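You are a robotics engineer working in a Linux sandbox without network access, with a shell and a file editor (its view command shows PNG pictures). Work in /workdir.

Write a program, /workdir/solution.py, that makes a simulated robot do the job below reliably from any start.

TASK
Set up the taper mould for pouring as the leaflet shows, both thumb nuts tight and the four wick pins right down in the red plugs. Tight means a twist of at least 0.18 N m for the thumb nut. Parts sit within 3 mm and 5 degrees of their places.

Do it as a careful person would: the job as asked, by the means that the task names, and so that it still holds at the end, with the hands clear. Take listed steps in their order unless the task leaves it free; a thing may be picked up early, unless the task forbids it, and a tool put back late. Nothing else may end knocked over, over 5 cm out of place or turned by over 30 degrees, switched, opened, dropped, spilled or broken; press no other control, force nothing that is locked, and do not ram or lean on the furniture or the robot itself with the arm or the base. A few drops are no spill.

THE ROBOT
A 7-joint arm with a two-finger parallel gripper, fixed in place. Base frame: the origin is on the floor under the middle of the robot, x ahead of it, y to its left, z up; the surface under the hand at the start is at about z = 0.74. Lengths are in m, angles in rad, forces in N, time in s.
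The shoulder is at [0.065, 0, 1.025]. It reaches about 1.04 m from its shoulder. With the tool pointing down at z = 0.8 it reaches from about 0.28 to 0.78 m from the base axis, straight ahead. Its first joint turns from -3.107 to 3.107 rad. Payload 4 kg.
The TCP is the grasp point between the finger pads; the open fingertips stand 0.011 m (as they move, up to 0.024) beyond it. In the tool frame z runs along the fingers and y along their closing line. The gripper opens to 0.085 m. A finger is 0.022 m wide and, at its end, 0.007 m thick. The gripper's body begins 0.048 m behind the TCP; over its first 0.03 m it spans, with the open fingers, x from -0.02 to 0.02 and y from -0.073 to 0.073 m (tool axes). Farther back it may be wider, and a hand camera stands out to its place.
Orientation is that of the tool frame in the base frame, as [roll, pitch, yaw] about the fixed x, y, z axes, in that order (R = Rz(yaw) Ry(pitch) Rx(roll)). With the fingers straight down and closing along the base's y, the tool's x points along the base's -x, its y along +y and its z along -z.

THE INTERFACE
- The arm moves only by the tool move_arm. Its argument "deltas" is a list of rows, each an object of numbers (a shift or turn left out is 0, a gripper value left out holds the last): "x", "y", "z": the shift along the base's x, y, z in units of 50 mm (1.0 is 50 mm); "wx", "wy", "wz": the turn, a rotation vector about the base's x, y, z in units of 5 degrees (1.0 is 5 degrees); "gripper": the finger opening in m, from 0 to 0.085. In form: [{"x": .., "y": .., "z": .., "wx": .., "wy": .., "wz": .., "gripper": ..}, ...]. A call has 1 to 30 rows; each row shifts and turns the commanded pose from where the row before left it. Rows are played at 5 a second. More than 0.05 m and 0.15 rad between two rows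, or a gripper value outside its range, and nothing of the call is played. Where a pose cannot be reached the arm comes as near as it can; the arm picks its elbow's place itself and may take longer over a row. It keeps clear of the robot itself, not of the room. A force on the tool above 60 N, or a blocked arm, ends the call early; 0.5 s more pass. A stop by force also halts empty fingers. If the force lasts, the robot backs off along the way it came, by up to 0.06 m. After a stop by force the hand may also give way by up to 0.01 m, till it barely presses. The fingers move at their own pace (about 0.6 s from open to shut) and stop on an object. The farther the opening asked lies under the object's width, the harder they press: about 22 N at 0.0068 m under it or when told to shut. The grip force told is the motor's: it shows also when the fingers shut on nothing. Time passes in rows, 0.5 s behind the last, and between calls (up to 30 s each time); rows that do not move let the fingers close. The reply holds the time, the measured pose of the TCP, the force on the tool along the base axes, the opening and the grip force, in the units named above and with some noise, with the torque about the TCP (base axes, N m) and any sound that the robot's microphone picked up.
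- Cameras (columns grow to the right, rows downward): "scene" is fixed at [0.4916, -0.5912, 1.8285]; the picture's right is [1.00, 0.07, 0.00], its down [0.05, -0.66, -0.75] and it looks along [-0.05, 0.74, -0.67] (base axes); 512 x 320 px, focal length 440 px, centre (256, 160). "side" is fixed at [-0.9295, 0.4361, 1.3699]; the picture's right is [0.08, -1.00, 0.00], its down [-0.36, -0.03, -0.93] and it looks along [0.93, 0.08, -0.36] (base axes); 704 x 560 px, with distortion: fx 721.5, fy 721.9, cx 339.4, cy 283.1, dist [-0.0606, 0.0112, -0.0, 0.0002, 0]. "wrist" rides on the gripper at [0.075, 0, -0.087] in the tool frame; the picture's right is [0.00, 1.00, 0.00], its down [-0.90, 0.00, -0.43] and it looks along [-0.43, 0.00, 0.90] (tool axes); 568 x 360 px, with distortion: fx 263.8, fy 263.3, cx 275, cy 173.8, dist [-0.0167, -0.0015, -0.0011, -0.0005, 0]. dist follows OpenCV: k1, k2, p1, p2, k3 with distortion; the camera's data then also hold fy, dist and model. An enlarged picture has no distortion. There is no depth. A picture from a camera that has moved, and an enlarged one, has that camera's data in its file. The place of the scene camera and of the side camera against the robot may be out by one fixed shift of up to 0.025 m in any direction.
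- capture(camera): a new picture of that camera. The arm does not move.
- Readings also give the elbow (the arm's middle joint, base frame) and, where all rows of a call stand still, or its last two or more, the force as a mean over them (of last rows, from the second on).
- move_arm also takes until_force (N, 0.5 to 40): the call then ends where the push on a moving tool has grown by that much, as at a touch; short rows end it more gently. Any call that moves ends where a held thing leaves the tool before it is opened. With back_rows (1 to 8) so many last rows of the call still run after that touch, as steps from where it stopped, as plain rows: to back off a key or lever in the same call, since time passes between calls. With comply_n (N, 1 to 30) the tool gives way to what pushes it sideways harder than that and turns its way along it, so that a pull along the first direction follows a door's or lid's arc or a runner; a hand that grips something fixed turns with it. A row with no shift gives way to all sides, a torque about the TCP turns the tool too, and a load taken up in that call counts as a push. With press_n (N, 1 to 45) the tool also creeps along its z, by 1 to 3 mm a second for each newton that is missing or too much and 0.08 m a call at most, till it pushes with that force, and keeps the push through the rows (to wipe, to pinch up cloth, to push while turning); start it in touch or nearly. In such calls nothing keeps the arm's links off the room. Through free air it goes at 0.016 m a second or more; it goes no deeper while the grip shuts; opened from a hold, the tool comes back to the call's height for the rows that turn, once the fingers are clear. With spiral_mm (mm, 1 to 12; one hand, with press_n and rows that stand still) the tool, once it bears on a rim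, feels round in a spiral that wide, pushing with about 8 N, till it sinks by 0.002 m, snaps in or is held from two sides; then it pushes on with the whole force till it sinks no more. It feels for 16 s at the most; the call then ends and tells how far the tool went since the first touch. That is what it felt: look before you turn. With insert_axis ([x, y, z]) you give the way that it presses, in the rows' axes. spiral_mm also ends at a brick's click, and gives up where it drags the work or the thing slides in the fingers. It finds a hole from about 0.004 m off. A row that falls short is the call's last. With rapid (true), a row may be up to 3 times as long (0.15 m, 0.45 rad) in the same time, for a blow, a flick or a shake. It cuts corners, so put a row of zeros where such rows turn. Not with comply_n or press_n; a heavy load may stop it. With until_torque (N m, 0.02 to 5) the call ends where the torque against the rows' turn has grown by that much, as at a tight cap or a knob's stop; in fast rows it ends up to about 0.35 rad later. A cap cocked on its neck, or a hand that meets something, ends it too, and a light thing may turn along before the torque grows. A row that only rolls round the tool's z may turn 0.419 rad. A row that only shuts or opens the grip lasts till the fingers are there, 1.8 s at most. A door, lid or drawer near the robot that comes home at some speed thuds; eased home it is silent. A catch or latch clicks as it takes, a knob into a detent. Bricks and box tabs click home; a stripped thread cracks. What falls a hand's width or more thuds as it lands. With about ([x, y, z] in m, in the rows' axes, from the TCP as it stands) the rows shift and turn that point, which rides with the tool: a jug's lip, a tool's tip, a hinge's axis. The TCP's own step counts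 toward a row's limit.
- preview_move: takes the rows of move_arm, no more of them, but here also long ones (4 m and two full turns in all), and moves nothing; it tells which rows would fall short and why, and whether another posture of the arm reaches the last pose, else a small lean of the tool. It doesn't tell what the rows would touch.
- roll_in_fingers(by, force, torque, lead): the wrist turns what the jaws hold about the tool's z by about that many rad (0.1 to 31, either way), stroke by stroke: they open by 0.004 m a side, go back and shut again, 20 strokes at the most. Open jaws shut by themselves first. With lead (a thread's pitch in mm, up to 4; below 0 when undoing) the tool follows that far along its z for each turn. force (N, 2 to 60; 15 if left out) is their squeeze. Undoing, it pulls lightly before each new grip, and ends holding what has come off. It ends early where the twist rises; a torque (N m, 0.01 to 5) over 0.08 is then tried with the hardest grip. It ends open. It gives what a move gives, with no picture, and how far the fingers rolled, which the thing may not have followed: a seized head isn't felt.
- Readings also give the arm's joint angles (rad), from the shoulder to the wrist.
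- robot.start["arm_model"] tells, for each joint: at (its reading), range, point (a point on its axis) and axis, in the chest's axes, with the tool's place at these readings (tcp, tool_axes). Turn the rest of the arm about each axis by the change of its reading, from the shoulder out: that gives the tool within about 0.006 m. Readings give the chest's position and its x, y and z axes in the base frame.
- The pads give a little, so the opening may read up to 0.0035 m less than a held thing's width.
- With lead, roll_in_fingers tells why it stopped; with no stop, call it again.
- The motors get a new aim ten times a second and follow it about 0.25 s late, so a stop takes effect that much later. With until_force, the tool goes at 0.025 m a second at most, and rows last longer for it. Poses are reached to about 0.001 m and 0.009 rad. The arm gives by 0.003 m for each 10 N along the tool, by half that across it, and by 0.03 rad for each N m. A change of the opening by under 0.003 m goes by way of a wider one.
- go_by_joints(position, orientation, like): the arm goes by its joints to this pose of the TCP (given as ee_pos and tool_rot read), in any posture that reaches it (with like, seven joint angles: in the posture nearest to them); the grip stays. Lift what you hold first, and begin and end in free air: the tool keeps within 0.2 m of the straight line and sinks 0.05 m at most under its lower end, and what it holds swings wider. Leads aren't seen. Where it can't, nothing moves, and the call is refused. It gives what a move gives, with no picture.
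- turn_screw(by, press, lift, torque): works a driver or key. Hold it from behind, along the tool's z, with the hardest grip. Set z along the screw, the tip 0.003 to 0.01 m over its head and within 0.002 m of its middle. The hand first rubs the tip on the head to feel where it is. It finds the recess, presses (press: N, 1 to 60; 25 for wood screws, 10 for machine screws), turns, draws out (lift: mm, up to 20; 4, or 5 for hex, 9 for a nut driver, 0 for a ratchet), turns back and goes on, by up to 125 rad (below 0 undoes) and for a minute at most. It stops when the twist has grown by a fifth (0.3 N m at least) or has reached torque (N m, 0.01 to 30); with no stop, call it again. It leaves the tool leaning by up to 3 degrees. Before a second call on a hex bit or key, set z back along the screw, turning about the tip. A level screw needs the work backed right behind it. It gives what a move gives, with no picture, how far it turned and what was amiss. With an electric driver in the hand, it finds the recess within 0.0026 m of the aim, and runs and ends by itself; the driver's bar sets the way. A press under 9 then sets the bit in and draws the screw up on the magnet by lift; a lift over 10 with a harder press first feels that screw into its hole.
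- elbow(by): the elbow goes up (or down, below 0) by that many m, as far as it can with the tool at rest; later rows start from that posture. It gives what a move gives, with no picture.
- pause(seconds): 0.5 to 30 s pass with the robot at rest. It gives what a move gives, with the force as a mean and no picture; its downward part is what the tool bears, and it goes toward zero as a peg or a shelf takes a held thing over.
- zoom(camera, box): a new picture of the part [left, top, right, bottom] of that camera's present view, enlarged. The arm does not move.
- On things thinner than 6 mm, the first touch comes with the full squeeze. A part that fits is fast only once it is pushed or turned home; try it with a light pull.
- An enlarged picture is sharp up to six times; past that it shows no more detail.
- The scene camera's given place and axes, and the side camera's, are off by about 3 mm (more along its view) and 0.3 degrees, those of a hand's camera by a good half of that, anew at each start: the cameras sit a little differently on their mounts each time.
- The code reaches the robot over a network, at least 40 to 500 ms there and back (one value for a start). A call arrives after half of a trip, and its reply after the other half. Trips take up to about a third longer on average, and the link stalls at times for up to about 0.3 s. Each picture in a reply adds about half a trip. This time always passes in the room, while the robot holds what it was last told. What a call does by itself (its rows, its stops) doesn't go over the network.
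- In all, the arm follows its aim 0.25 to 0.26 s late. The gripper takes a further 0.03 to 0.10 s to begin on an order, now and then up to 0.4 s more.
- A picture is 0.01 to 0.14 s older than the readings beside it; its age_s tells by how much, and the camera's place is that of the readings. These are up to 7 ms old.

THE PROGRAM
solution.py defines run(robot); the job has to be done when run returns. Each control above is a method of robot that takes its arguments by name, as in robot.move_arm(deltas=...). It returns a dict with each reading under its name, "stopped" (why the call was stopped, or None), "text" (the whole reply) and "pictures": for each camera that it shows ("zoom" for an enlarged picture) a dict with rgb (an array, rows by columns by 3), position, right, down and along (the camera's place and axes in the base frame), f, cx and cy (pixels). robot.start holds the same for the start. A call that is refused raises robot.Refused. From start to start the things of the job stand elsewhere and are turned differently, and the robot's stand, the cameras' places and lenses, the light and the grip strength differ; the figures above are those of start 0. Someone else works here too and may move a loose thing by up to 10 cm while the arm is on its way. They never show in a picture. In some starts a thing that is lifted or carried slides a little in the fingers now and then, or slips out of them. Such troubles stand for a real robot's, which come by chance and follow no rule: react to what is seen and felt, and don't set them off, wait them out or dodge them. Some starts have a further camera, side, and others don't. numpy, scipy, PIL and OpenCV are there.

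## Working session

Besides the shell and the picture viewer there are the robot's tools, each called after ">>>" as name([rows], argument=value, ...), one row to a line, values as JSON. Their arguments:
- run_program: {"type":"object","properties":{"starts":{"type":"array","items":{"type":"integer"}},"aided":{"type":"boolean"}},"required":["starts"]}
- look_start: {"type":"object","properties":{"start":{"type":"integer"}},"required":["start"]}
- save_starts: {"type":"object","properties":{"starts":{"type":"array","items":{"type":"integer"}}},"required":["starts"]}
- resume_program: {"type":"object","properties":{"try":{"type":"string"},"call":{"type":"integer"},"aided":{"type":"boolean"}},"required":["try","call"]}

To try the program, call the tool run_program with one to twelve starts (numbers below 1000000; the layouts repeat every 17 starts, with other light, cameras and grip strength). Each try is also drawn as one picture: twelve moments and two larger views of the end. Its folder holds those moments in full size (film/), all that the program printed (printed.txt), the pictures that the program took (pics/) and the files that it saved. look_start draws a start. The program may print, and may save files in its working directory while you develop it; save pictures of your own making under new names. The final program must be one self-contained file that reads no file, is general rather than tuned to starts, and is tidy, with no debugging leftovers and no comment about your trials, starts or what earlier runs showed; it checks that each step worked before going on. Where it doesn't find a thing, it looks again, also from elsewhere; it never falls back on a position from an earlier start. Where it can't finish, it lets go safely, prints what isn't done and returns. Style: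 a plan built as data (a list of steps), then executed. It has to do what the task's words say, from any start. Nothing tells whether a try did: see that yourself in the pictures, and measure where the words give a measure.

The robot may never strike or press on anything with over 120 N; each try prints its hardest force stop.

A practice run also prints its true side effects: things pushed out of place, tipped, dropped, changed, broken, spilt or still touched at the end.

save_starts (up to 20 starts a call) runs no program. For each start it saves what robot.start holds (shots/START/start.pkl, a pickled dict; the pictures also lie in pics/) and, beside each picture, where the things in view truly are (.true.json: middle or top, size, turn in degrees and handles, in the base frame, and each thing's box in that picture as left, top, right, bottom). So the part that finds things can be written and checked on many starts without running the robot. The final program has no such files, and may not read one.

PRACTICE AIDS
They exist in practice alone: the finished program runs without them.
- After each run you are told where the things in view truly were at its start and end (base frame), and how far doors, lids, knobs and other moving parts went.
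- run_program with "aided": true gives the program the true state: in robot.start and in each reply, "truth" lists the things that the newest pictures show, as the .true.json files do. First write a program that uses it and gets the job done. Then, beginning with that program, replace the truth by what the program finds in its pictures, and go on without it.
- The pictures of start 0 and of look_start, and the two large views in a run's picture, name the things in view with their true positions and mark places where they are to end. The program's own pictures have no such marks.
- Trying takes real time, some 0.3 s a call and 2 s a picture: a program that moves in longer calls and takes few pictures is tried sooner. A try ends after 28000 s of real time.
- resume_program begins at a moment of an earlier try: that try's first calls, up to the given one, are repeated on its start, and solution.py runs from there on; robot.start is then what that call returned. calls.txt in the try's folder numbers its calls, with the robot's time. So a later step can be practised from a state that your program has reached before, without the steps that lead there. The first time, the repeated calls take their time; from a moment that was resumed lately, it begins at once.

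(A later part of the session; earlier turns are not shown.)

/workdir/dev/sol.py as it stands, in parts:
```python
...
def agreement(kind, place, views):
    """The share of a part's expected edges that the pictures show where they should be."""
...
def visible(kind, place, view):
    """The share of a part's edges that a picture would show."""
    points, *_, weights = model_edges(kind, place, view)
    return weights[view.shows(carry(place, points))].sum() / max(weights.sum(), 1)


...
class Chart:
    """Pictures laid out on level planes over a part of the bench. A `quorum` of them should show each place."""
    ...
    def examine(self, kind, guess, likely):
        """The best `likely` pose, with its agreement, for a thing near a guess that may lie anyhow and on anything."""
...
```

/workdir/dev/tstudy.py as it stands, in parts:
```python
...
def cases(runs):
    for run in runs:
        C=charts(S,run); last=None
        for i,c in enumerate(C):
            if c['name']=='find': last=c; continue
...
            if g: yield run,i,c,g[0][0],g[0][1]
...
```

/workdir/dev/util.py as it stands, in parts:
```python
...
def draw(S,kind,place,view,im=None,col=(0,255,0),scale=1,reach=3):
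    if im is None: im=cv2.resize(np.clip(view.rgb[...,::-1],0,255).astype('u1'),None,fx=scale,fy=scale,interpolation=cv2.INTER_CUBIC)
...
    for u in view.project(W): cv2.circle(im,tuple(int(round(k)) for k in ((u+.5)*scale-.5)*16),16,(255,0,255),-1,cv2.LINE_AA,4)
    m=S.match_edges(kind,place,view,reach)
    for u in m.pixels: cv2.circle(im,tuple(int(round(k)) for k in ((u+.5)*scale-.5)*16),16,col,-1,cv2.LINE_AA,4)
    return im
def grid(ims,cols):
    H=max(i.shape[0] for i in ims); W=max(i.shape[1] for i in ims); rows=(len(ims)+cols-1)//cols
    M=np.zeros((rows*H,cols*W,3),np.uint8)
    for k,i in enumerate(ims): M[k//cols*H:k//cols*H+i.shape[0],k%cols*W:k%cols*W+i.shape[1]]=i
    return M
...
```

```bash
cd /workdir; cat dev/trace.py dev/fake.py dev/build.sh dev/ed.py
```

```text
# ---- development only ----
import pickle as _pk, time as _tm, traceback as _tb
np.set_printoptions(precision=1,suppress=True,linewidth=200,sign=' ',floatmode='fixed')
_F=open('trace.txt','w'); _N=[0]; _T={}; _FITS=[]; _CH=[]; _Q=[0,0]; _JOB=[None]
def _log(*a): print(*a,file=_F,flush=True)
_NAMES={'base':'mould base','plug':'tip plug','tube':'mould tube','head':'pouring head','guide':'pin guide','pin':'wick pin','nut':'thumb nut'}
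class _Proxy:
    def __init__(s,r): s._r=r; s.start=r.start; s.Refused=r.Refused; _T['t']=r.start.get('truth',[])
    def __getattr__(s,name):
        def call(**k):
            try: r=getattr(s._r,name)(**k)
            except s.Refused as e: _log('   REFUSED',name,str(e)[:150]); raise
            _N[0]+=1
            if r.get('truth'): _T['t']=r['truth']
            if name=='zoom': r['pictures']['zoom']['n']=_N[0]
            else:
                o={a:b for a,b in k.items() if a not in('deltas','position','orientation','like','insert_axis')}
                snd=[l for l in r['text'].split('\n') if 'sound' in l or 'hear' in l or 'first touch' in l or 'rolled' in l]
                _log('   #%d t%.0f %s[%d] %s p'%(_N[0],r.get('clock',0),name[:4],len(k.get('deltas',[])),o or ''),np.array(r['ee_pos'])*1e3,'F',np.array(r['wrist_force']),'w%.1f'%(r['gripper_width']*1e3),'j3 %.1f j7 %.1f'%(r['joint angles'][2],r['joint angles'][6]),(r['stopped'] or '')[:110],*snd)
                if name[:4]=='roll':
                    _log('      moment',np.array(r['moment'])*100)
                    if not isinstance(r.get('fingers rolled'),float): _log('KEYS',{a:b for a,b in r.items() if a not in('text','truth')}); r['fingers rolled']=float(r['text'].split('fingers rolled:')[1].split()[0])
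            return r
        return call
_vi=View.__init__
def _vinit(s,p): _vi(s,p); s.n=p.get('n')
View.__init__=_vinit
def _tell(kind=None): _log('   truth',[(t['name'].split()[-1],*[round(c*1e3) for c in t['centre']],t.get('tilt')) for t in _T['t'] if kind is None or t['name']==_NAMES[kind.name]])
def _wrap(cls,name,quiet=False):
    f=getattr(cls,name)
    def g(*a,**k):
        t=_tm.process_time()
        if not quiet: _log('>',name,*[(x.kind.name,x.x) for x in a if isinstance(x,Seat)],*[(x.kind.name,(x.middle*1e3).round().tolist(),round(lean(x.place)/DEG)) for x in a if isinstance(x,Thing)],*['cost %.1f tilt %.0f/%.0f open %.0f'%(x.cost,180-lean(x.pick.tool)/DEG,180-lean(x.drop.tool)/DEG,x.pick.opening*1e3) for x in a if isinstance(x,Transfer)])
        _Q[0]+=quiet
        try: return f(*a,**k)
        except (Setback,Unfinished) as e:
            if not getattr(e,'told',0): _log('!!',type(e).__name__,e); e.told=1
            raise
        finally:
            _Q[0]-=quiet
            if name in('screw','press') and _T['t']: _tell()
            if name=='begin' and a[0].scene:
                c=a[0].scene; _pk.dump(dict(base=c.base.place,things=[(t.kind.name,t.place) for t in c.loose],fixtures=c.fixtures,spots=c.spots,leaflet=c.leaflet,outline=c.outline),open('scene.pkl','wb'))
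    setattr(cls,name,g)
for _n in 'begin search study take set_in set_down stage drag let_go approach check_mould put_away look_in_hand hole_for check_seat recover fetch inspect screw press find_base leave'.split(): _wrap(Job,_n)
_wrap(Chart,'find',True); _wrap(Chart,'examine',True)
def _vs(views): return [(v.n,v.camera,[(a,[tuple(x) for x in b]) for a,b in v.screens]) for v in views]
def _chart(name):
    f=getattr(Chart,name)
    def g(s,kind,*a,**k):
        t=_tm.process_time(); r=f(s,kind,*a,**k)
        _log('    ',name,kind.name,'pics',s.views[0].n,s.views[-1].n,'c%d'%len(_CH),'cpu%.0f'%(_tm.process_time()-t),*['q%.2f %s l%.0f e%s;'%(q,(carry(p,kind.middle)*1e3).round(),lean(p)/DEG,_err(kind,p)) for p,q in (r[:a[0]+1] if name=='find' else [r]) if p is not None])
        _CH.append((name,kind.name,[x for x in a if not callable(x)],k,s.low+s.span/2,s.span/2,s.bench,_vs(s.views),r,_T['t'])); return r
    setattr(Chart,name,g)
_chart('find'); _chart('examine')
def _truth(kind,place):
    mid=carry(place,(kind.skin.max(0)+kind.skin.min(0))/2)
    c=[np.array(t['centre']) for t in _T['t'] if t['name']==_NAMES.get(kind.name)]
    return (mid-min(c,key=lambda x:norm(x-mid)))*1e3 if c else ''
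def _err(kind,p): e=_truth(kind,p); return round(float(norm(e))) if len(e) else ''
_fit=fit
def fit(kind,guess,views,spread,reach):
    p,q=_fit(kind,guess,views,spread,reach)
    if not _Q[0]:
        inhand=p[2,3]<0.5; w=_JOB[0].arm.tool@p if inhand else p
        if not _Q[1] or q<0.5:
            _log('     fit',kind.name,'pics',[v.n for v in views][-3:],'q%.2f'%q,'d',(carry(p,kind.middle)-carry(guess,kind.middle))*1e3,'rot',turn_between(guess,p)/DEG,'foot%.1f'%((w[2,3]-BENCH)*1e3),'err',_truth(kind,w),'i%d'%len(_FITS))
            _FITS.append((kind.name,guess,p,spread,reach,_vs(views)))
    return p,q
_cf=Scene.confirm
def _confirm(s,v):
    _Q[1]=1
    try: return _cf(s,v)
    finally: _Q[1]=0
Scene.confirm=_confirm
_ts=Job.take_stock
def _take_stock(j,*a,**k):
    r=_ts(j,*a,**k); s=j.scene; _log('   stock missing',[(k.name,s.missing(k)) for k in MOVABLE if s.missing(k)],'leaflet',s.leaflet is not None,[(t.kind.name,_err(t.kind,t.place),round(lean(t.place)/DEG)) for t in s.loose]); return r
Job.take_stock=_take_stock
_cal=calibrate
def calibrate(kind,guess,views):
    m,p,q=_cal(kind,guess,views); _log('   calib',len(views),m[:3,3]*1e3,turn_between(np.eye(4),m)/DEG*10,'q%.2f'%q,'err',_truth(kind,p)); return m,p,q
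_ji=Job.__init__
def _jinit(s,r): _ji(s,r); _JOB[0]=s
Job.__init__=_jinit
_run=run
def run(robot):
    t=_tm.time()
    try: _run(_Proxy(robot))
    except Exception: _log(_tb.format_exc()); print(_tb.format_exc()[-600:])
    finally:
        _pk.dump(_FITS,open('fits.pkl','wb')); _pk.dump(_CH,open('charts.pkl','wb'))
        print('calls',_N[0],'real %.0f cpu %.0f'%(_tm.time()-t,_tm.process_time()))
"""Offline stand-in: exact kinematics, stubbed vision, random slips. usage: fake.py layout seed slip [v]"""
import sys; sys.path.insert(0,'/workdir/dev')
from util import *
import time, math, traceback, types
S=types.ModuleType('sol'); sys.modules['sol']=S
exec(compile(''.join(open(f).read() for f in sorted(glob.glob('/workdir/src/*.py'))),'/tmp/clean.py','exec'),S.__dict__)
globals().update({k:v for k,v in S.__dict__.items() if not k.startswith('__') and k not in('run','fit','grid')})
K={k.name:k for k in S.SIGNS}; V=False
def log(*a):
    if V: print(*a,flush=True)
class World:
    class Refused(Exception): pass
    def __init__(s,layout,seed,slip):
        s.rng=np.random.default_rng(seed); s.slip=slip; s.W=W=pickle.load(open(f'/workdir/dev/w{layout}.pkl','rb'))
        s.base=Thing(BASE,W['base']); s.things=[]; s.notes=[]; s.drops=[]
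        for k,p in W['things']:
            k=K[k]
            if lean(p)<8*DEG:
                z=p[2,3]-BENCH; p=level(p); p[2,3]+= 0.012 if k is GUIDE else 0.0065 if k is PIN else 0.01 if z>0.006 else 0
            s.things.append(Thing(k,p))
        s.tool=station(0.5,0.45,1.2); s.w=0.085; s.held=None; s.fuse=None; s.clock=0; s.calls=0; s.start=s.reply(); s.twist={}
        s.start['pictures']={'wrist':dict(f=263.8,cx=275,cy=173.8,rgb=np.zeros((360,568,3),'u1'))}
    def reply(s,stopped=None,**k):
        s.calls+=1
        return {'ee_pos':s.tool[:3,3].copy(),'tool_rot':Rotation.from_matrix(s.tool[:3,:3]).as_euler('xyz'),'gripper_width':s.w,'stopped':stopped,'wrist_force':[0,0,0],'joint angles':joints(s.tool) or [bearing(s.tool[:3,3]),0,0,0,0,0,0],**k}
    def seat_of(s,t,tol=3*MM):
        l=inverse(s.base.place)@t.place; m=carry(l,t.kind.middle)
        if lean(l)<4*DEG or t.kind is TUBE and lean(l)>176*DEG:
            for q in SEATS:
                if q.kind is t.kind and norm(m[:2]-(q.x*MM,0))<tol: return q,(m[2]-t.kind.middle[2])/MM
        return None,None
    def fixed(s):
        P=[s.W['fixtures'],COLUMN]
        if s.W['leaflet'] is not None: P.append(carry(s.W['leaflet'],LEAFLET.skin))
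        return np.vstack(P)
    def touch(s,tool,sink):
        if lowest(tool,s.w)<BENCH: return 'bench'
        for t in s.things+[s.base]:
            if t is not s.held and norm(t.middle-tool[:3,3])<0.4 and clearance(tool,hand(round(s.w,4)),t.skin)<-0.7*MM: return t
        if clearance(tool,hand(round(s.w,4)),s.fixed())<-4*MM: return 'fixture'
        if s.held:
            h=Thing(s.held.kind,tool@s.rel); q,foot=s.seat_of(h)
            if q: return 'seat' if sink and foot<(q.home if q.kind is PIN else q.foot)-0.3 else None
            if sink and h.skin[:,2].min()<BENCH-0.6*MM: return 'rest'
            if norm(h.middle-s.src)>0.06:
                for t in s.things+[s.base]:
                    if t is not s.held and norm(t.middle-h.middle)<0.3 and t.gap(h)<-1.5*MM: return t
    def scatter(s,t,at,radius,keep=False):
        k=t.kind
        for n in range(300):
            r=s.rng.random()
            R=np.eye(3) if r<(0.3 if k.round else 0.85) and k is not PIN else turn(math.pi*X) if r<0.55 and k in(PLUG,NUT) or k is HEAD and r<0.93 else turn(90*DEG*Y) if k.round else turn(90*DEG*X) if k is HEAD else np.eye(3)
            if k is PIN: R=turn(87.7*DEG*Y)
            R=t.place[:3,:3] if keep else turn(s.rng.uniform(0,7)*Z)@R
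            c=k.skin@R.T; xy=at[:2]+s.rng.normal(size=2)*radius*(1+n/100)
            new=Thing(k,pose(np.r_[xy-(R@k.middle)[:2],BENCH-c[:,2].min()],R))
            if min(within(s.W['outline'],p) for p in new.corners)>0.005 and all(o.gap(new)>0.5*MM and new.gap(o)>0.5*MM for o in s.things+[s.base] if o is not t) and distance(k.solids,carry(inverse(new.place),s.fixed())).min()>0.002:
                t.place=new.place; log('   ** now',k.name,(t.middle*1e3).round(),round(lean(t.place)/DEG)); return
        raise RuntimeError('no place')
    def fingers(s,o):
        if s.held:
            if o>s.w:
                t,s.held,s.w=s.held,None,o
                if s.seat_of(t)[0] is None:
                    gap=t.skin[:,2].min()-BENCH
                    if gap>0.014: s.notes.append(f'released {t.kind.name} {gap*1e3:.0f} up')
                    if gap>0.014 or 8<lean(t.place)/DEG<82: s.scatter(t,t.middle,0.01)
            return
        w=o
        if o<s.w:
            for t in s.things:
                l=carry(inverse(s.tool),carry(t.place,skin(t.kind.solids,1.5*MM))) if norm(t.middle-s.tool[:3,3])<0.2 else np.zeros((0,3))
                l=l[(abs(l[:,0])<0.011)&(l[:,2]<0.024)&(l[:,2]>-0.02)&(abs(l[:,1])<s.w/2)]
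                if len(l):
                    l=l[l[:,2]<fingertip(min(0.085,np.ptp(l[:,1])))]
                    if len(l) and np.ptp(l[:,1])>w:
                        w=np.ptp(l[:,1]); s.held=t; t.place=shifted(t.place,-(l[:,1].max()+l[:,1].min())/2*s.tool[:3,1]); s.rel=inverse(s.tool)@t.place; s.src=t.middle
                        s.fuse=s.rng.integers(4,30) if s.rng.random()<s.slip else None
        s.w=w
    def move_arm(s,deltas,until_force=None,**k):
        assert 1<=len(deltas)<=30; s.clock+=0.2*len(deltas)+1
        if s.held is None and s.rng.random()<s.slip/40 and s.tool[2,3]>0.95:
            c=[t for t in s.things if s.seat_of(t)[0] is None and t.kind is not PIN]
            if c: t=c[s.rng.integers(len(c))]; s.drops.append('moved '+t.kind.name); s.scatter(t,t.middle,0.04,True)
        for r in deltas:
            d=np.array([r.get(a,0) for a in 'xyz'])*0.05; w=np.array([r.get(a,0) for a in('wx','wy','wz')])*5*DEG
            assert norm(d)<=0.0501 and norm(w)<=0.1501,(d,w)
            if 'gripper' in r: assert 0<=r['gripper']<=0.085; s.fingers(r['gripper'])
            n=1 if s.tool[2,3]>1.06 else math.ceil(norm(d)/(0.001 if until_force and norm(d)<0.011 else 0.012)) or 1
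            for i in range(n if norm(d)+norm(w)>0 else 0):
                new=pose(s.tool[:3,3]+d/n,turn(w/n)@s.tool[:3,:3])
                if norm(new[:3,3]-WRIST*new[:3,2]-SHOULDER)>UPPER_ARM+FOREARM: s.notes.append('reach'); return s.reply('short')
                hit=s.touch(new,d[2]<-1e-5)
                if isinstance(hit,Thing) and s.w==0:
                    q,foot=s.seat_of(hit)
                    if q and q.kind is PIN and foot>q.home: hit.place=shifted(hit.place,d/n); hit=None
                    elif not q and abs(d[2])<1e-4: hit.place=shifted(hit.place,d/n); hit=None
                    elif until_force: s.dragging=hit; return s.reply('force')
                elif s.w==0 and getattr(s,'dragging',None) and until_force==15 and abs(d[2])<1e-4: s.dragging.place=shifted(s.dragging.place,d/n)
                if hit is not None and not(d[2]>0 and norm(d[:2])<0.3*d[2] and s.touch(s.tool,False)):
                    if hit not in('seat','rest'): s.notes.append(f'hit {hit if isinstance(hit,str) else hit.kind.name} f={until_force} held={s.held and s.held.kind.name}'); log('   **',s.notes[-1],s.tool[:3,3])
                    if until_force or hit in('seat','rest'): return s.reply('force')
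                s.tool=new
                if s.held: s.held.place=new@s.rel
            if s.held and s.fuse is not None:
                s.fuse-=1
                if s.fuse<0:
                    t,s.held,s.w=s.held,None,0; s.drops.append(t.kind.name); s.scatter(t,t.middle,0.04); return s.reply('left')
        return s.reply()
    def go_by_joints(s,position,orientation,like): s.tool=pose(position,Rotation.from_euler('xyz',orientation).as_matrix()); return s.reply()
    def roll_in_fingers(s,by,force,torque,lead):
        t=min((t for t in s.things if t.kind is NUT),key=lambda t:norm(t.middle-s.tool[:3,3])); q,foot=s.seat_of(t)
        room=max(0,foot-141.8)*2*math.pi; a=min(by,15.4,room); d=-a/2/math.pi*MM*Z; t.place=shifted(t.place,d); s.tool=shifted(s.tool,d); s.clock+=4*a+5
        return s.reply('torque asked for' if a==room else None,**{'fingers rolled':a})
    def zoom(s,camera,box):
        assert 0<=box[0]<box[2]<=568 and 0<=box[1]<box[3]<=360,box
        c=s.tool@LENS; k=142/(box[2]-box[0]); s.clock+=0.5
        return s.reply(pictures={'zoom':dict(rgb=np.zeros((90,142,3),'u1'),position=c[:3,3],right=c[:3,0],down=c[:3,1],along=c[:3,2],f=263.8*k,cx=(275-box[0])*k,cy=(173.8-box[1])*k)})
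    def shot(s): return [Thing(t.kind,t.place) for t in s.things+[s.base]]
_vi=S.View.__init__
def vinit(v,p): _vi(v,p); v.cam0=v.camera.copy(); v.things=R.shot()
S.View.__init__=vinit
def seen(kind,views):
    out={}
    for v in views:
        F=v.camera@inverse(v.cam0)
        for i,t in enumerate(v.things):
            if t.kind is kind and v.frames(carry(F@t.place,kind.corners)).any() and visible(kind,F@t.place,v)>0.04: out[i]=F@t.place
    return list(out.values())
def ffit(kind,guess,views,spread,reach):
    for p in sorted(seen(kind,views),key=lambda p:norm(carry(p,kind.middle)-carry(guess,kind.middle)))[:1]:
        c=[p@pose(2*kind.middle,turn(math.pi*X))]*kind.reversible+[p]; p=max(c,key=lambda p:p[:3,2]@guess[:3,2])
        if kind.round: p=pose(p[:3,3],turn(swing(guess[:3,2],p[:3,2]))@guess[:3,:3])
        elif p[:3,0]@guess[:3,0]<0: p=p@pose(rotation=turn(math.pi*Z))
        if norm(carry(p,kind.corners)-carry(guess,kind.corners),axis=1).max()<reach+2*MM: return shifted(p,R.rng.normal(size=3)*0.15*MM),0.9
    return guess,0.1
S.fit=ffit; S.agreement=lambda k,p,v:ffit(k,p,v,0,0)[1]; S.calibrate=lambda k,g,v:(np.eye(4),R.base.place,0.95 if len(v)>2 else 0)
class FChart:
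    def __init__(s,views,centre,radius,bench=None): s.views,s.c,s.r=views,np.array(centre[:2]),radius
    def bench_under(s,p): return R.W['outline']
    def fixtures(s): return R.W['fixtures']
    def clearings(s): return R.W['spots']
    def find(s,kind,wanted,taken=(),floors=(0,)):
        if kind is LEAFLET: return [(R.W['leaflet'],0.9)]
        return [(p,0.9) for p in seen(kind,s.views) if apart(kind,p,taken) and abs(carry(p,kind.middle)[:2]-s.c).max()<s.r]
    def examine(s,kind,taken): return (s.find(kind,1,taken)+[(None,0)])[0]
S.Chart=FChart
CNT={}
def wrap_(n):
    f=getattr(S.Job,n)
    def g(*a,**k):
        CNT[n]=CNT.get(n,0)+1; t=time.time(); log('>',n,*[(x.kind.name,x.x) for x in a if isinstance(x,Seat)],*[(x.kind.name,(x.middle*1e3).round().tolist(),round(lean(x.place)/DEG)) for x in a if isinstance(x,Thing)],*[(round(x.cost,1),round(180-lean(x.pick.tool)/DEG),round(180-lean(x.drop.tool)/DEG)) for x in a if isinstance(x,Transfer)])
        try: return f(*a,**k)
        finally:
            if time.time()-t>8 and n in('stage','put_away'): log('   slow',n,round(time.time()-t))
    setattr(S.Job,n,g)
for n in 'fetch take stage drag put_away recover study screw press'.split(): wrap_(n)
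def trial(layout,seed,slip):
    global R; R=World(layout,seed,slip); CNT.clear(); out=[]; t=time.time(); S.print=lambda *a:(out.append(a[0]),log('PRINT',*a))
    try: S.run(R)
    except Exception: out.append('CRASH '+traceback.format_exc()[-700:])
    ok=sum(R.seat_of(t)[0] is not None and abs(R.seat_of(t)[1]-R.seat_of(t)[0].home)<2 for t in R.things)
    print(f'L{layout} s{seed}','OK' if ok==16 else f'FAIL {ok}',f'sim {R.clock:.0f} calls {R.calls} cpu {time.time()-t:.0f}',{k:v for k,v in CNT.items() if k in('stage','drag','put_away','recover')},R.drops,R.notes[:6],[o for o in out if not o.startswith('Not done') and 'left the fingers' not in o][:5],flush=True)
if __name__=='__main__':
    V=len(sys.argv)>4
    for seed in sys.argv[2].split(','):
        for l in sys.argv[1].split(','): trial(int(l),int(seed),float(sys.argv[3]))
#!/bin/bash
cd /workdir; cat src/*.py > /tmp/clean.py; python3 dev/lint.py /tmp/clean.py
if [ "$1" = final ]; then cat src/*.py > solution.py; else cat src/*.py dev/trace.py $1 > solution.py; fi
python3 -c "import ast;ast.parse(open('/workdir/solution.py').read())"; wc -l solution.py
def sub(p,*pairs):
    p='/workdir/src/'+p; s=open(p).read()
    for a,b in pairs:
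        if isinstance(a,tuple): i=s.index(a[0]); a=s[i:s.index(a[1],i+1)] if a[1] else s[i:]
        assert s.count(a)==1,(s.count(a),a)
        s=s.replace(a,b)
    open(p,'w').write(s)
```

```bash
cd /workdir; kill -- -6523 2>/dev/null; cat dev/exp3.py dev/pinset.py dev/util.py dev/tstudy.py dev/showc.py /tmp/t8.py; cat runs/018_start0/printed.txt | head -40; ls runs/018_start0
```

```text
def run(robot):
    import pickle
    arm=Arm(robot); rng=np.random.default_rng(1); out=[]
    print([ (j['range']) for j in robot.start['arm_model']['joints']] if isinstance(robot.start['arm_model'],dict) and 'joints' in robot.start['arm_model'] else robot.start['arm_model'])
    arm.shift(max(0,1.14-arm.tool[2,3])*Z); arm.untangle()
    for b in (0.0,0.9,1.6):
        home=from_polar(b,0.45,1.0,0,0,0)
        arm.follow(sweep(arm.tool,home))
        o=Rotation.from_matrix(home[:3,:3]).as_euler('xyz'); arm.note(robot.go_by_joints(position=home[:3,3].tolist(),orientation=o.tolist(),like=joints(home)))
        n=0
        while n<70:
            t=rng.uniform(20,62)*DEG; h=rng.uniform(0,7); tool=pose(from_polar(b,rng.uniform(0.22,0.6),rng.choice([0.76,0.9,1.0]),0,0,0)[:3,3],pointing(h,t*rng.choice([-1,1])))
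            if not joints(tool): continue
            a,c=polar(arm.tool),polar(tool); P=[from_polar(*(a+(c-a)*(k+1)/10)) for k in range(10)]; rows=[]
            for s,e in zip([arm.tool]+P,P):
                v=[*(e[:3,3]-s[:3,3])/0.05,*turn_between(s,e)/(5*DEG)]; rows.append(dict(zip(("x","y","z","wx","wy","wz"),map(float,v))))
            r=robot.preview_move(deltas=rows); n+=1
            out.append((tool,{k:v for k,v in r.items() if k not in('truth','pictures')}))
    pickle.dump(out,open('prev.pkl','wb'))
import sys,re; sys.path.insert(0,'/workdir/dev')
from util import *
def pinset(S):
    out=[]
    for s in (103,104,105,106,111,113,114,115,118):
        run=f'017_start{s}'; F=fits(S,run); ctx=[]; last=None
        for l in open(f'/workdir/runs/{run}/trace.txt'):
            if l.startswith('>'):
                ctx.append(l.split()[1]); last=None
            m=re.match(r'\s+fit pin pics \[(\d+)\] q(\S+) .*foot(\S+) err (\[.*\])? i(\d+)',l)
            if m and ctx[-1]=='look_in_hand' and last is None:
                last=1; out.append((s,int(m[5]),ctx[-2],float(m[3]),m[4],F[int(m[5])]))
    return out
if __name__=='__main__':
    S=load_src(); D=pinset(S); print(len(D),[sum(d[2]==c for d in D) for c in('check_mould','set_in','hole_for','set_down')])
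    ims=[]
    for d in D[::7][:15]:
        k,g,p,s,r,mk=d[5]; v=mk()[-1]; im=draw(S,k,p,v,scale=1); im=cv2.resize(im,None,fx=480/v.size[0],fy=480/v.size[0],interpolation=cv2.INTER_AREA); cv2.putText(im,f'{d[0]} i{d[1]} {d[2]}',(5,15),0,.5,(255,255,255)); ims.append(im)
    print(v.size,v.focal)
    cv2.imwrite('/tmp/show.png',grid(ims,3))
import sys, glob, pickle, json, importlib, os
import numpy as np, cv2
np.set_printoptions(precision=2,suppress=True,sign=' ',floatmode='fixed',linewidth=170)
def load_src():
    src=''.join(open(f).read() for f in sorted(glob.glob('/workdir/src/*.py')))
    if open('/workdir/dev/sol.py').read()!=src:
        t='/workdir/dev/sol.%d'%os.getpid(); open(t,'w').write(src); os.replace(t,'/workdir/dev/sol.py')
    sys.path.insert(0,'/workdir/dev')
    import sol
    return sol
def pic(path):
    c=json.load(open(path[:-4]+'.json')); c['rgb']=cv2.imread(path)[...,::-1].copy(); return c
def draw(S,kind,place,view,im=None,col=(0,255,0),scale=1,reach=3):
    if im is None: im=cv2.resize(np.clip(view.rgb[...,::-1],0,255).astype('u1'),None,fx=scale,fy=scale,interpolation=cv2.INTER_CUBIC)
    P=S.model_edges(kind,place,view)[0]; W=S.carry(place,P); W=W[view.shows(W)]
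    for u in view.project(W): cv2.circle(im,tuple(int(round(k)) for k in ((u+.5)*scale-.5)*16),16,(255,0,255),-1,cv2.LINE_AA,4)
    m=S.match_edges(kind,place,view,reach)
    for u in m.pixels: cv2.circle(im,tuple(int(round(k)) for k in ((u+.5)*scale-.5)*16),16,col,-1,cv2.LINE_AA,4)
    return im
def grid(ims,cols):
    H=max(i.shape[0] for i in ims); W=max(i.shape[1] for i in ims); rows=(len(ims)+cols-1)//cols
    M=np.zeros((rows*H,cols*W,3),np.uint8)
    for k,i in enumerate(ims): M[k//cols*H:k//cols*H+i.shape[0],k%cols*W:k%cols*W+i.shape[1]]=i
    return M
def logs():
    out={}
    for f in sorted(glob.glob('/workdir/runs/01[23]_start*/log.pkl')):
        out[int(f.split('start')[1].split('/')[0])]=pickle.load(open(f,'rb'))
    return out
def fits(S,run):
    K={k.name:k for k in S.SIGNS}; out=[]; P=zooms(run)
    for k,g,p,s,r,vs in pickle.load(open(f'/workdir/runs/{run}/fits.pkl','rb')):
        def mk(vs=vs):
            V=[]
            for n,c,sc in vs:
                v=S.View(pic(P[n])); v.camera=c; v.screens=[(a,[S.Solid(*x) for x in b]) for a,b in sc]; V.append(v)
            return V
        out.append((K[k],g,p,s,r,mk))
    return out

def zooms(run):
    files=sorted(glob.glob(f'/workdir/runs/{run}/pics/*_zoom.png'),key=lambda f:int(os.path.basename(f).split('_')[0]))
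    calls=[int(l.split()[0]) for l in open(f'/workdir/runs/{run}/calls.txt') if l.strip().endswith('zoom')]
    return dict(zip(calls[len(calls)-len(files):],files))

def rview(S,path,w=0.087,mount=None):
    v=S.View(pic(path)); v=v.behind([(v.camera@S.inverse(S.LENS),S.hand(w))])
    if mount is not None: v.camera=v.camera@mount
    return v
def truth(layout):
    out={}
    for d in glob.glob('/workdir/shots/*'):
        if int(os.path.basename(d))%17==layout:
            for f in glob.glob(d+'/pics/*.true.json'):
                T=json.load(open(f))
                for t in (T if isinstance(T,list) else T.get('things',T)): out[(t['name'],tuple(np.round(t['centre'],2)))]=t
            break
    return list(out.values())
N={'base':'mould base','plug':'tip plug','tube':'mould tube','head':'pouring head','guide':'pin guide','pin':'wick pin','nut':'thumb nut','leaflet':'x'}

def charts(S,run):
    K={k.name:k for k in S.SIGNS}; P=zooms(run); out=[]
    for name,kind,a,k,centre,radius,bench,vs,r,tr in pickle.load(open(f'/workdir/runs/{run}/charts.pkl','rb')):
        def mk(vs=vs):
            V=[]
            for n,c,sc in vs:
                v=S.View(pic(P[n])); v.camera=c; v.screens=[(x,[S.Solid(*y) for y in b]) for x,b in sc]; V.append(v)
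            return V
        out.append(dict(name=name,kind=K[kind],args=a,kw=k,centre=centre,radius=radius,bench=bench,views=mk,result=r,truth=tr))
    return out
import sys,re,time; sys.path.insert(0,'/workdir/dev')
from util import *
S=load_src(); from sol import *
def cases(runs):
    for run in runs:
        C=charts(S,run); last=None
        for i,c in enumerate(C):
            if c['name']=='find': last=c; continue
            g=[(p,q) for p,q in last['result'] if norm(carry(p,c['kind'].middle)[:2]-c['centre'])<1.5e-3] if last and last['kind'] is c['kind'] else []
            if g: yield run,i,c,g[0][0],g[0][1]
def err(c,p):
    k=c['kind']; mid=carry(p,(k.skin.max(0)+k.skin.min(0))/2)
    T=[t for t in c['truth'] if t['name']==N[k.name]]
    if not T: return 999,0
    t=min(T,key=lambda t:norm(t['centre']-mid)); return round(norm(t['centre']-mid)*1e3),t.get('tilt')
if __name__=='__main__':
    for run,i,c,g,q0 in cases(['017_start'+s for s in sys.argv[1].split(',')]):
        V=c['views'](); k=c['kind']; t=time.time()
        p,q=fit(k,g,V,LOOSE,9*MM)
        print(run[-3:],'c%d'%i,k.name,'guess q%.2f l%.0f'%(q0,lean(g)/DEG),err(c,g),(carry(g,k.middle)*1e3).round(),'| old q%.2f'%c['result'][1],err(c,c['result'][0]) if c['result'][0] is not None else None,'| direct q%.2f l%.0f'%(q,lean(p)/DEG),err(c,p),np.array([visible(k,p,v) for v in V]),flush=True)
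import sys; sys.path.insert(0,'/workdir/dev')
from util import *
S=load_src(); ims=[]
for a in sys.argv[1:]:
    run,idx=a.split(':'); C=charts(S,'017_start'+run if len(run)<4 else run)
    for i in idx.split(','):
        c=C[int(i)]; p=c['result'][0] if c['name']=='examine' else c['result'][0][0]
        for v in c['views']()[:4]:
            im=draw(S,c['kind'],p,v,scale=480/v.size[0]) if p is not None else cv2.resize(v.rgb[...,::-1],None,fx=480/v.size[0],fy=480/v.size[0])
            cv2.putText(im,f'{run} c{i}',(5,15),0,.5,(255,255,255)); ims.append(im)
cv2.imwrite('/tmp/show.png',grid(ims,3)); print('ok')
import sys; sys.path.insert(0,'/workdir/dev')
from tstudy import *
seen=set()
for run,i,c,g,q0 in cases(['017_start'+s for s in sys.argv[1].split(',')]):
    key=(run,tuple((carry(g,c['kind'].middle)/0.02).round()))
    if key in seen: continue
    seen.add(key)
    V=c['views'](); k=c['kind']; t=time.time()
    ch=Chart(V,c['centre'],c['radius'],quorum=0.7*len(V)); p,q=ch.examine(k,g,lambda p:True)
    print(run[-3:],'c%d'%i,k.name,'guess q%.2f l%.0f'%(q0,lean(g)/DEG),err(c,g),(carry(g,k.middle)*1e3).round().astype(int),'| new q%.2f'%q,*(('l%.0f'%(lean(p)/DEG),err(c,p),'low%.0f'%((carry(p,k.corners)[:,2].min()-BENCH)*1e3)) if p is not None else ()),'t%.0f'%(time.time()-t),flush=True)
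{'at': [1.48388, 0.34523, -0.05184, 1.38387, 0.01955, 1.41145, 1.60658], 'range': [[-3.05433, 3.05433], [-2.19911, 2.19911], [-3.05433, 3.05433], [0.03491, 2.53073], [-3.05433, 3.05433], [-2.04204, 2.04204], [-3.05433, 3.05433]], 'point': [[0.06, 0.0, -0.1284], [0.0654, -0.0005, 0.0], [0.0779, 0.0699, 0.198], [0.0777, 0.1411, 0.396], [0.0786, 0.347, 0.3634], [0.0821, 0.4516, 0.3468], [0.0822, 0.4518, 0.1793]], 'axis': [[0.0, 0.0, 1.0], [-0.9962, 0.0867, 0.0], [-0.0293, -0.3371, -0.941], [-0.9991, 0.0381, 0.0175], [-0.0349, -0.987, 0.1572], [-0.9994, 0.0351, -0.0018], [-0.0019, -0.0015, 1.0]], 'slides': [False, False, False, False, False, False, False], 'tcp': [0.0825, 0.4521, 0.0373], 'tool_axes': [[-1.0, -0.0007, -0.0019], [-0.0007, 1.0, 0.0015], [0.0019, 0.0015, -1.0]]}
calls.txt
film
film.png
pics
prev.pkl
printed.txt
solution.py
```

```bash
cd /workdir; cat > /tmp/t9.py <<'E'
import sys; sys.path.insert(0,'/workdir/dev')
from tstudy import *
for run,i,c,g,q0 in cases(['017_start105']):
    if i!=16: continue
    V=c['views'](); k=c['kind']
    ch=Chart(V,c['centre'],c['radius'],quorum=0.7*len(V)); p,q=ch.examine(k,g,lambda p:True)
    print(q,[agreement(k,p,[v]) for v in V],[visible(k,p,v) for v in V])
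    cv2.imwrite('/tmp/show.png',grid([draw(S,k,p,v,scale=1.3) for v in V],2))
E
python3 /tmp/t9.py
```

```text
0.47918461096755655 [np.float64(0.17271727172717272), np.float64(0.016129032258064516), np.float64(0.8244444444444442), np.float64(0.9379652605459052)] [np.float64(0.9784714747039829), np.float64(0.9687500000000002), np.float64(1.0), np.float64(1.0)]
```

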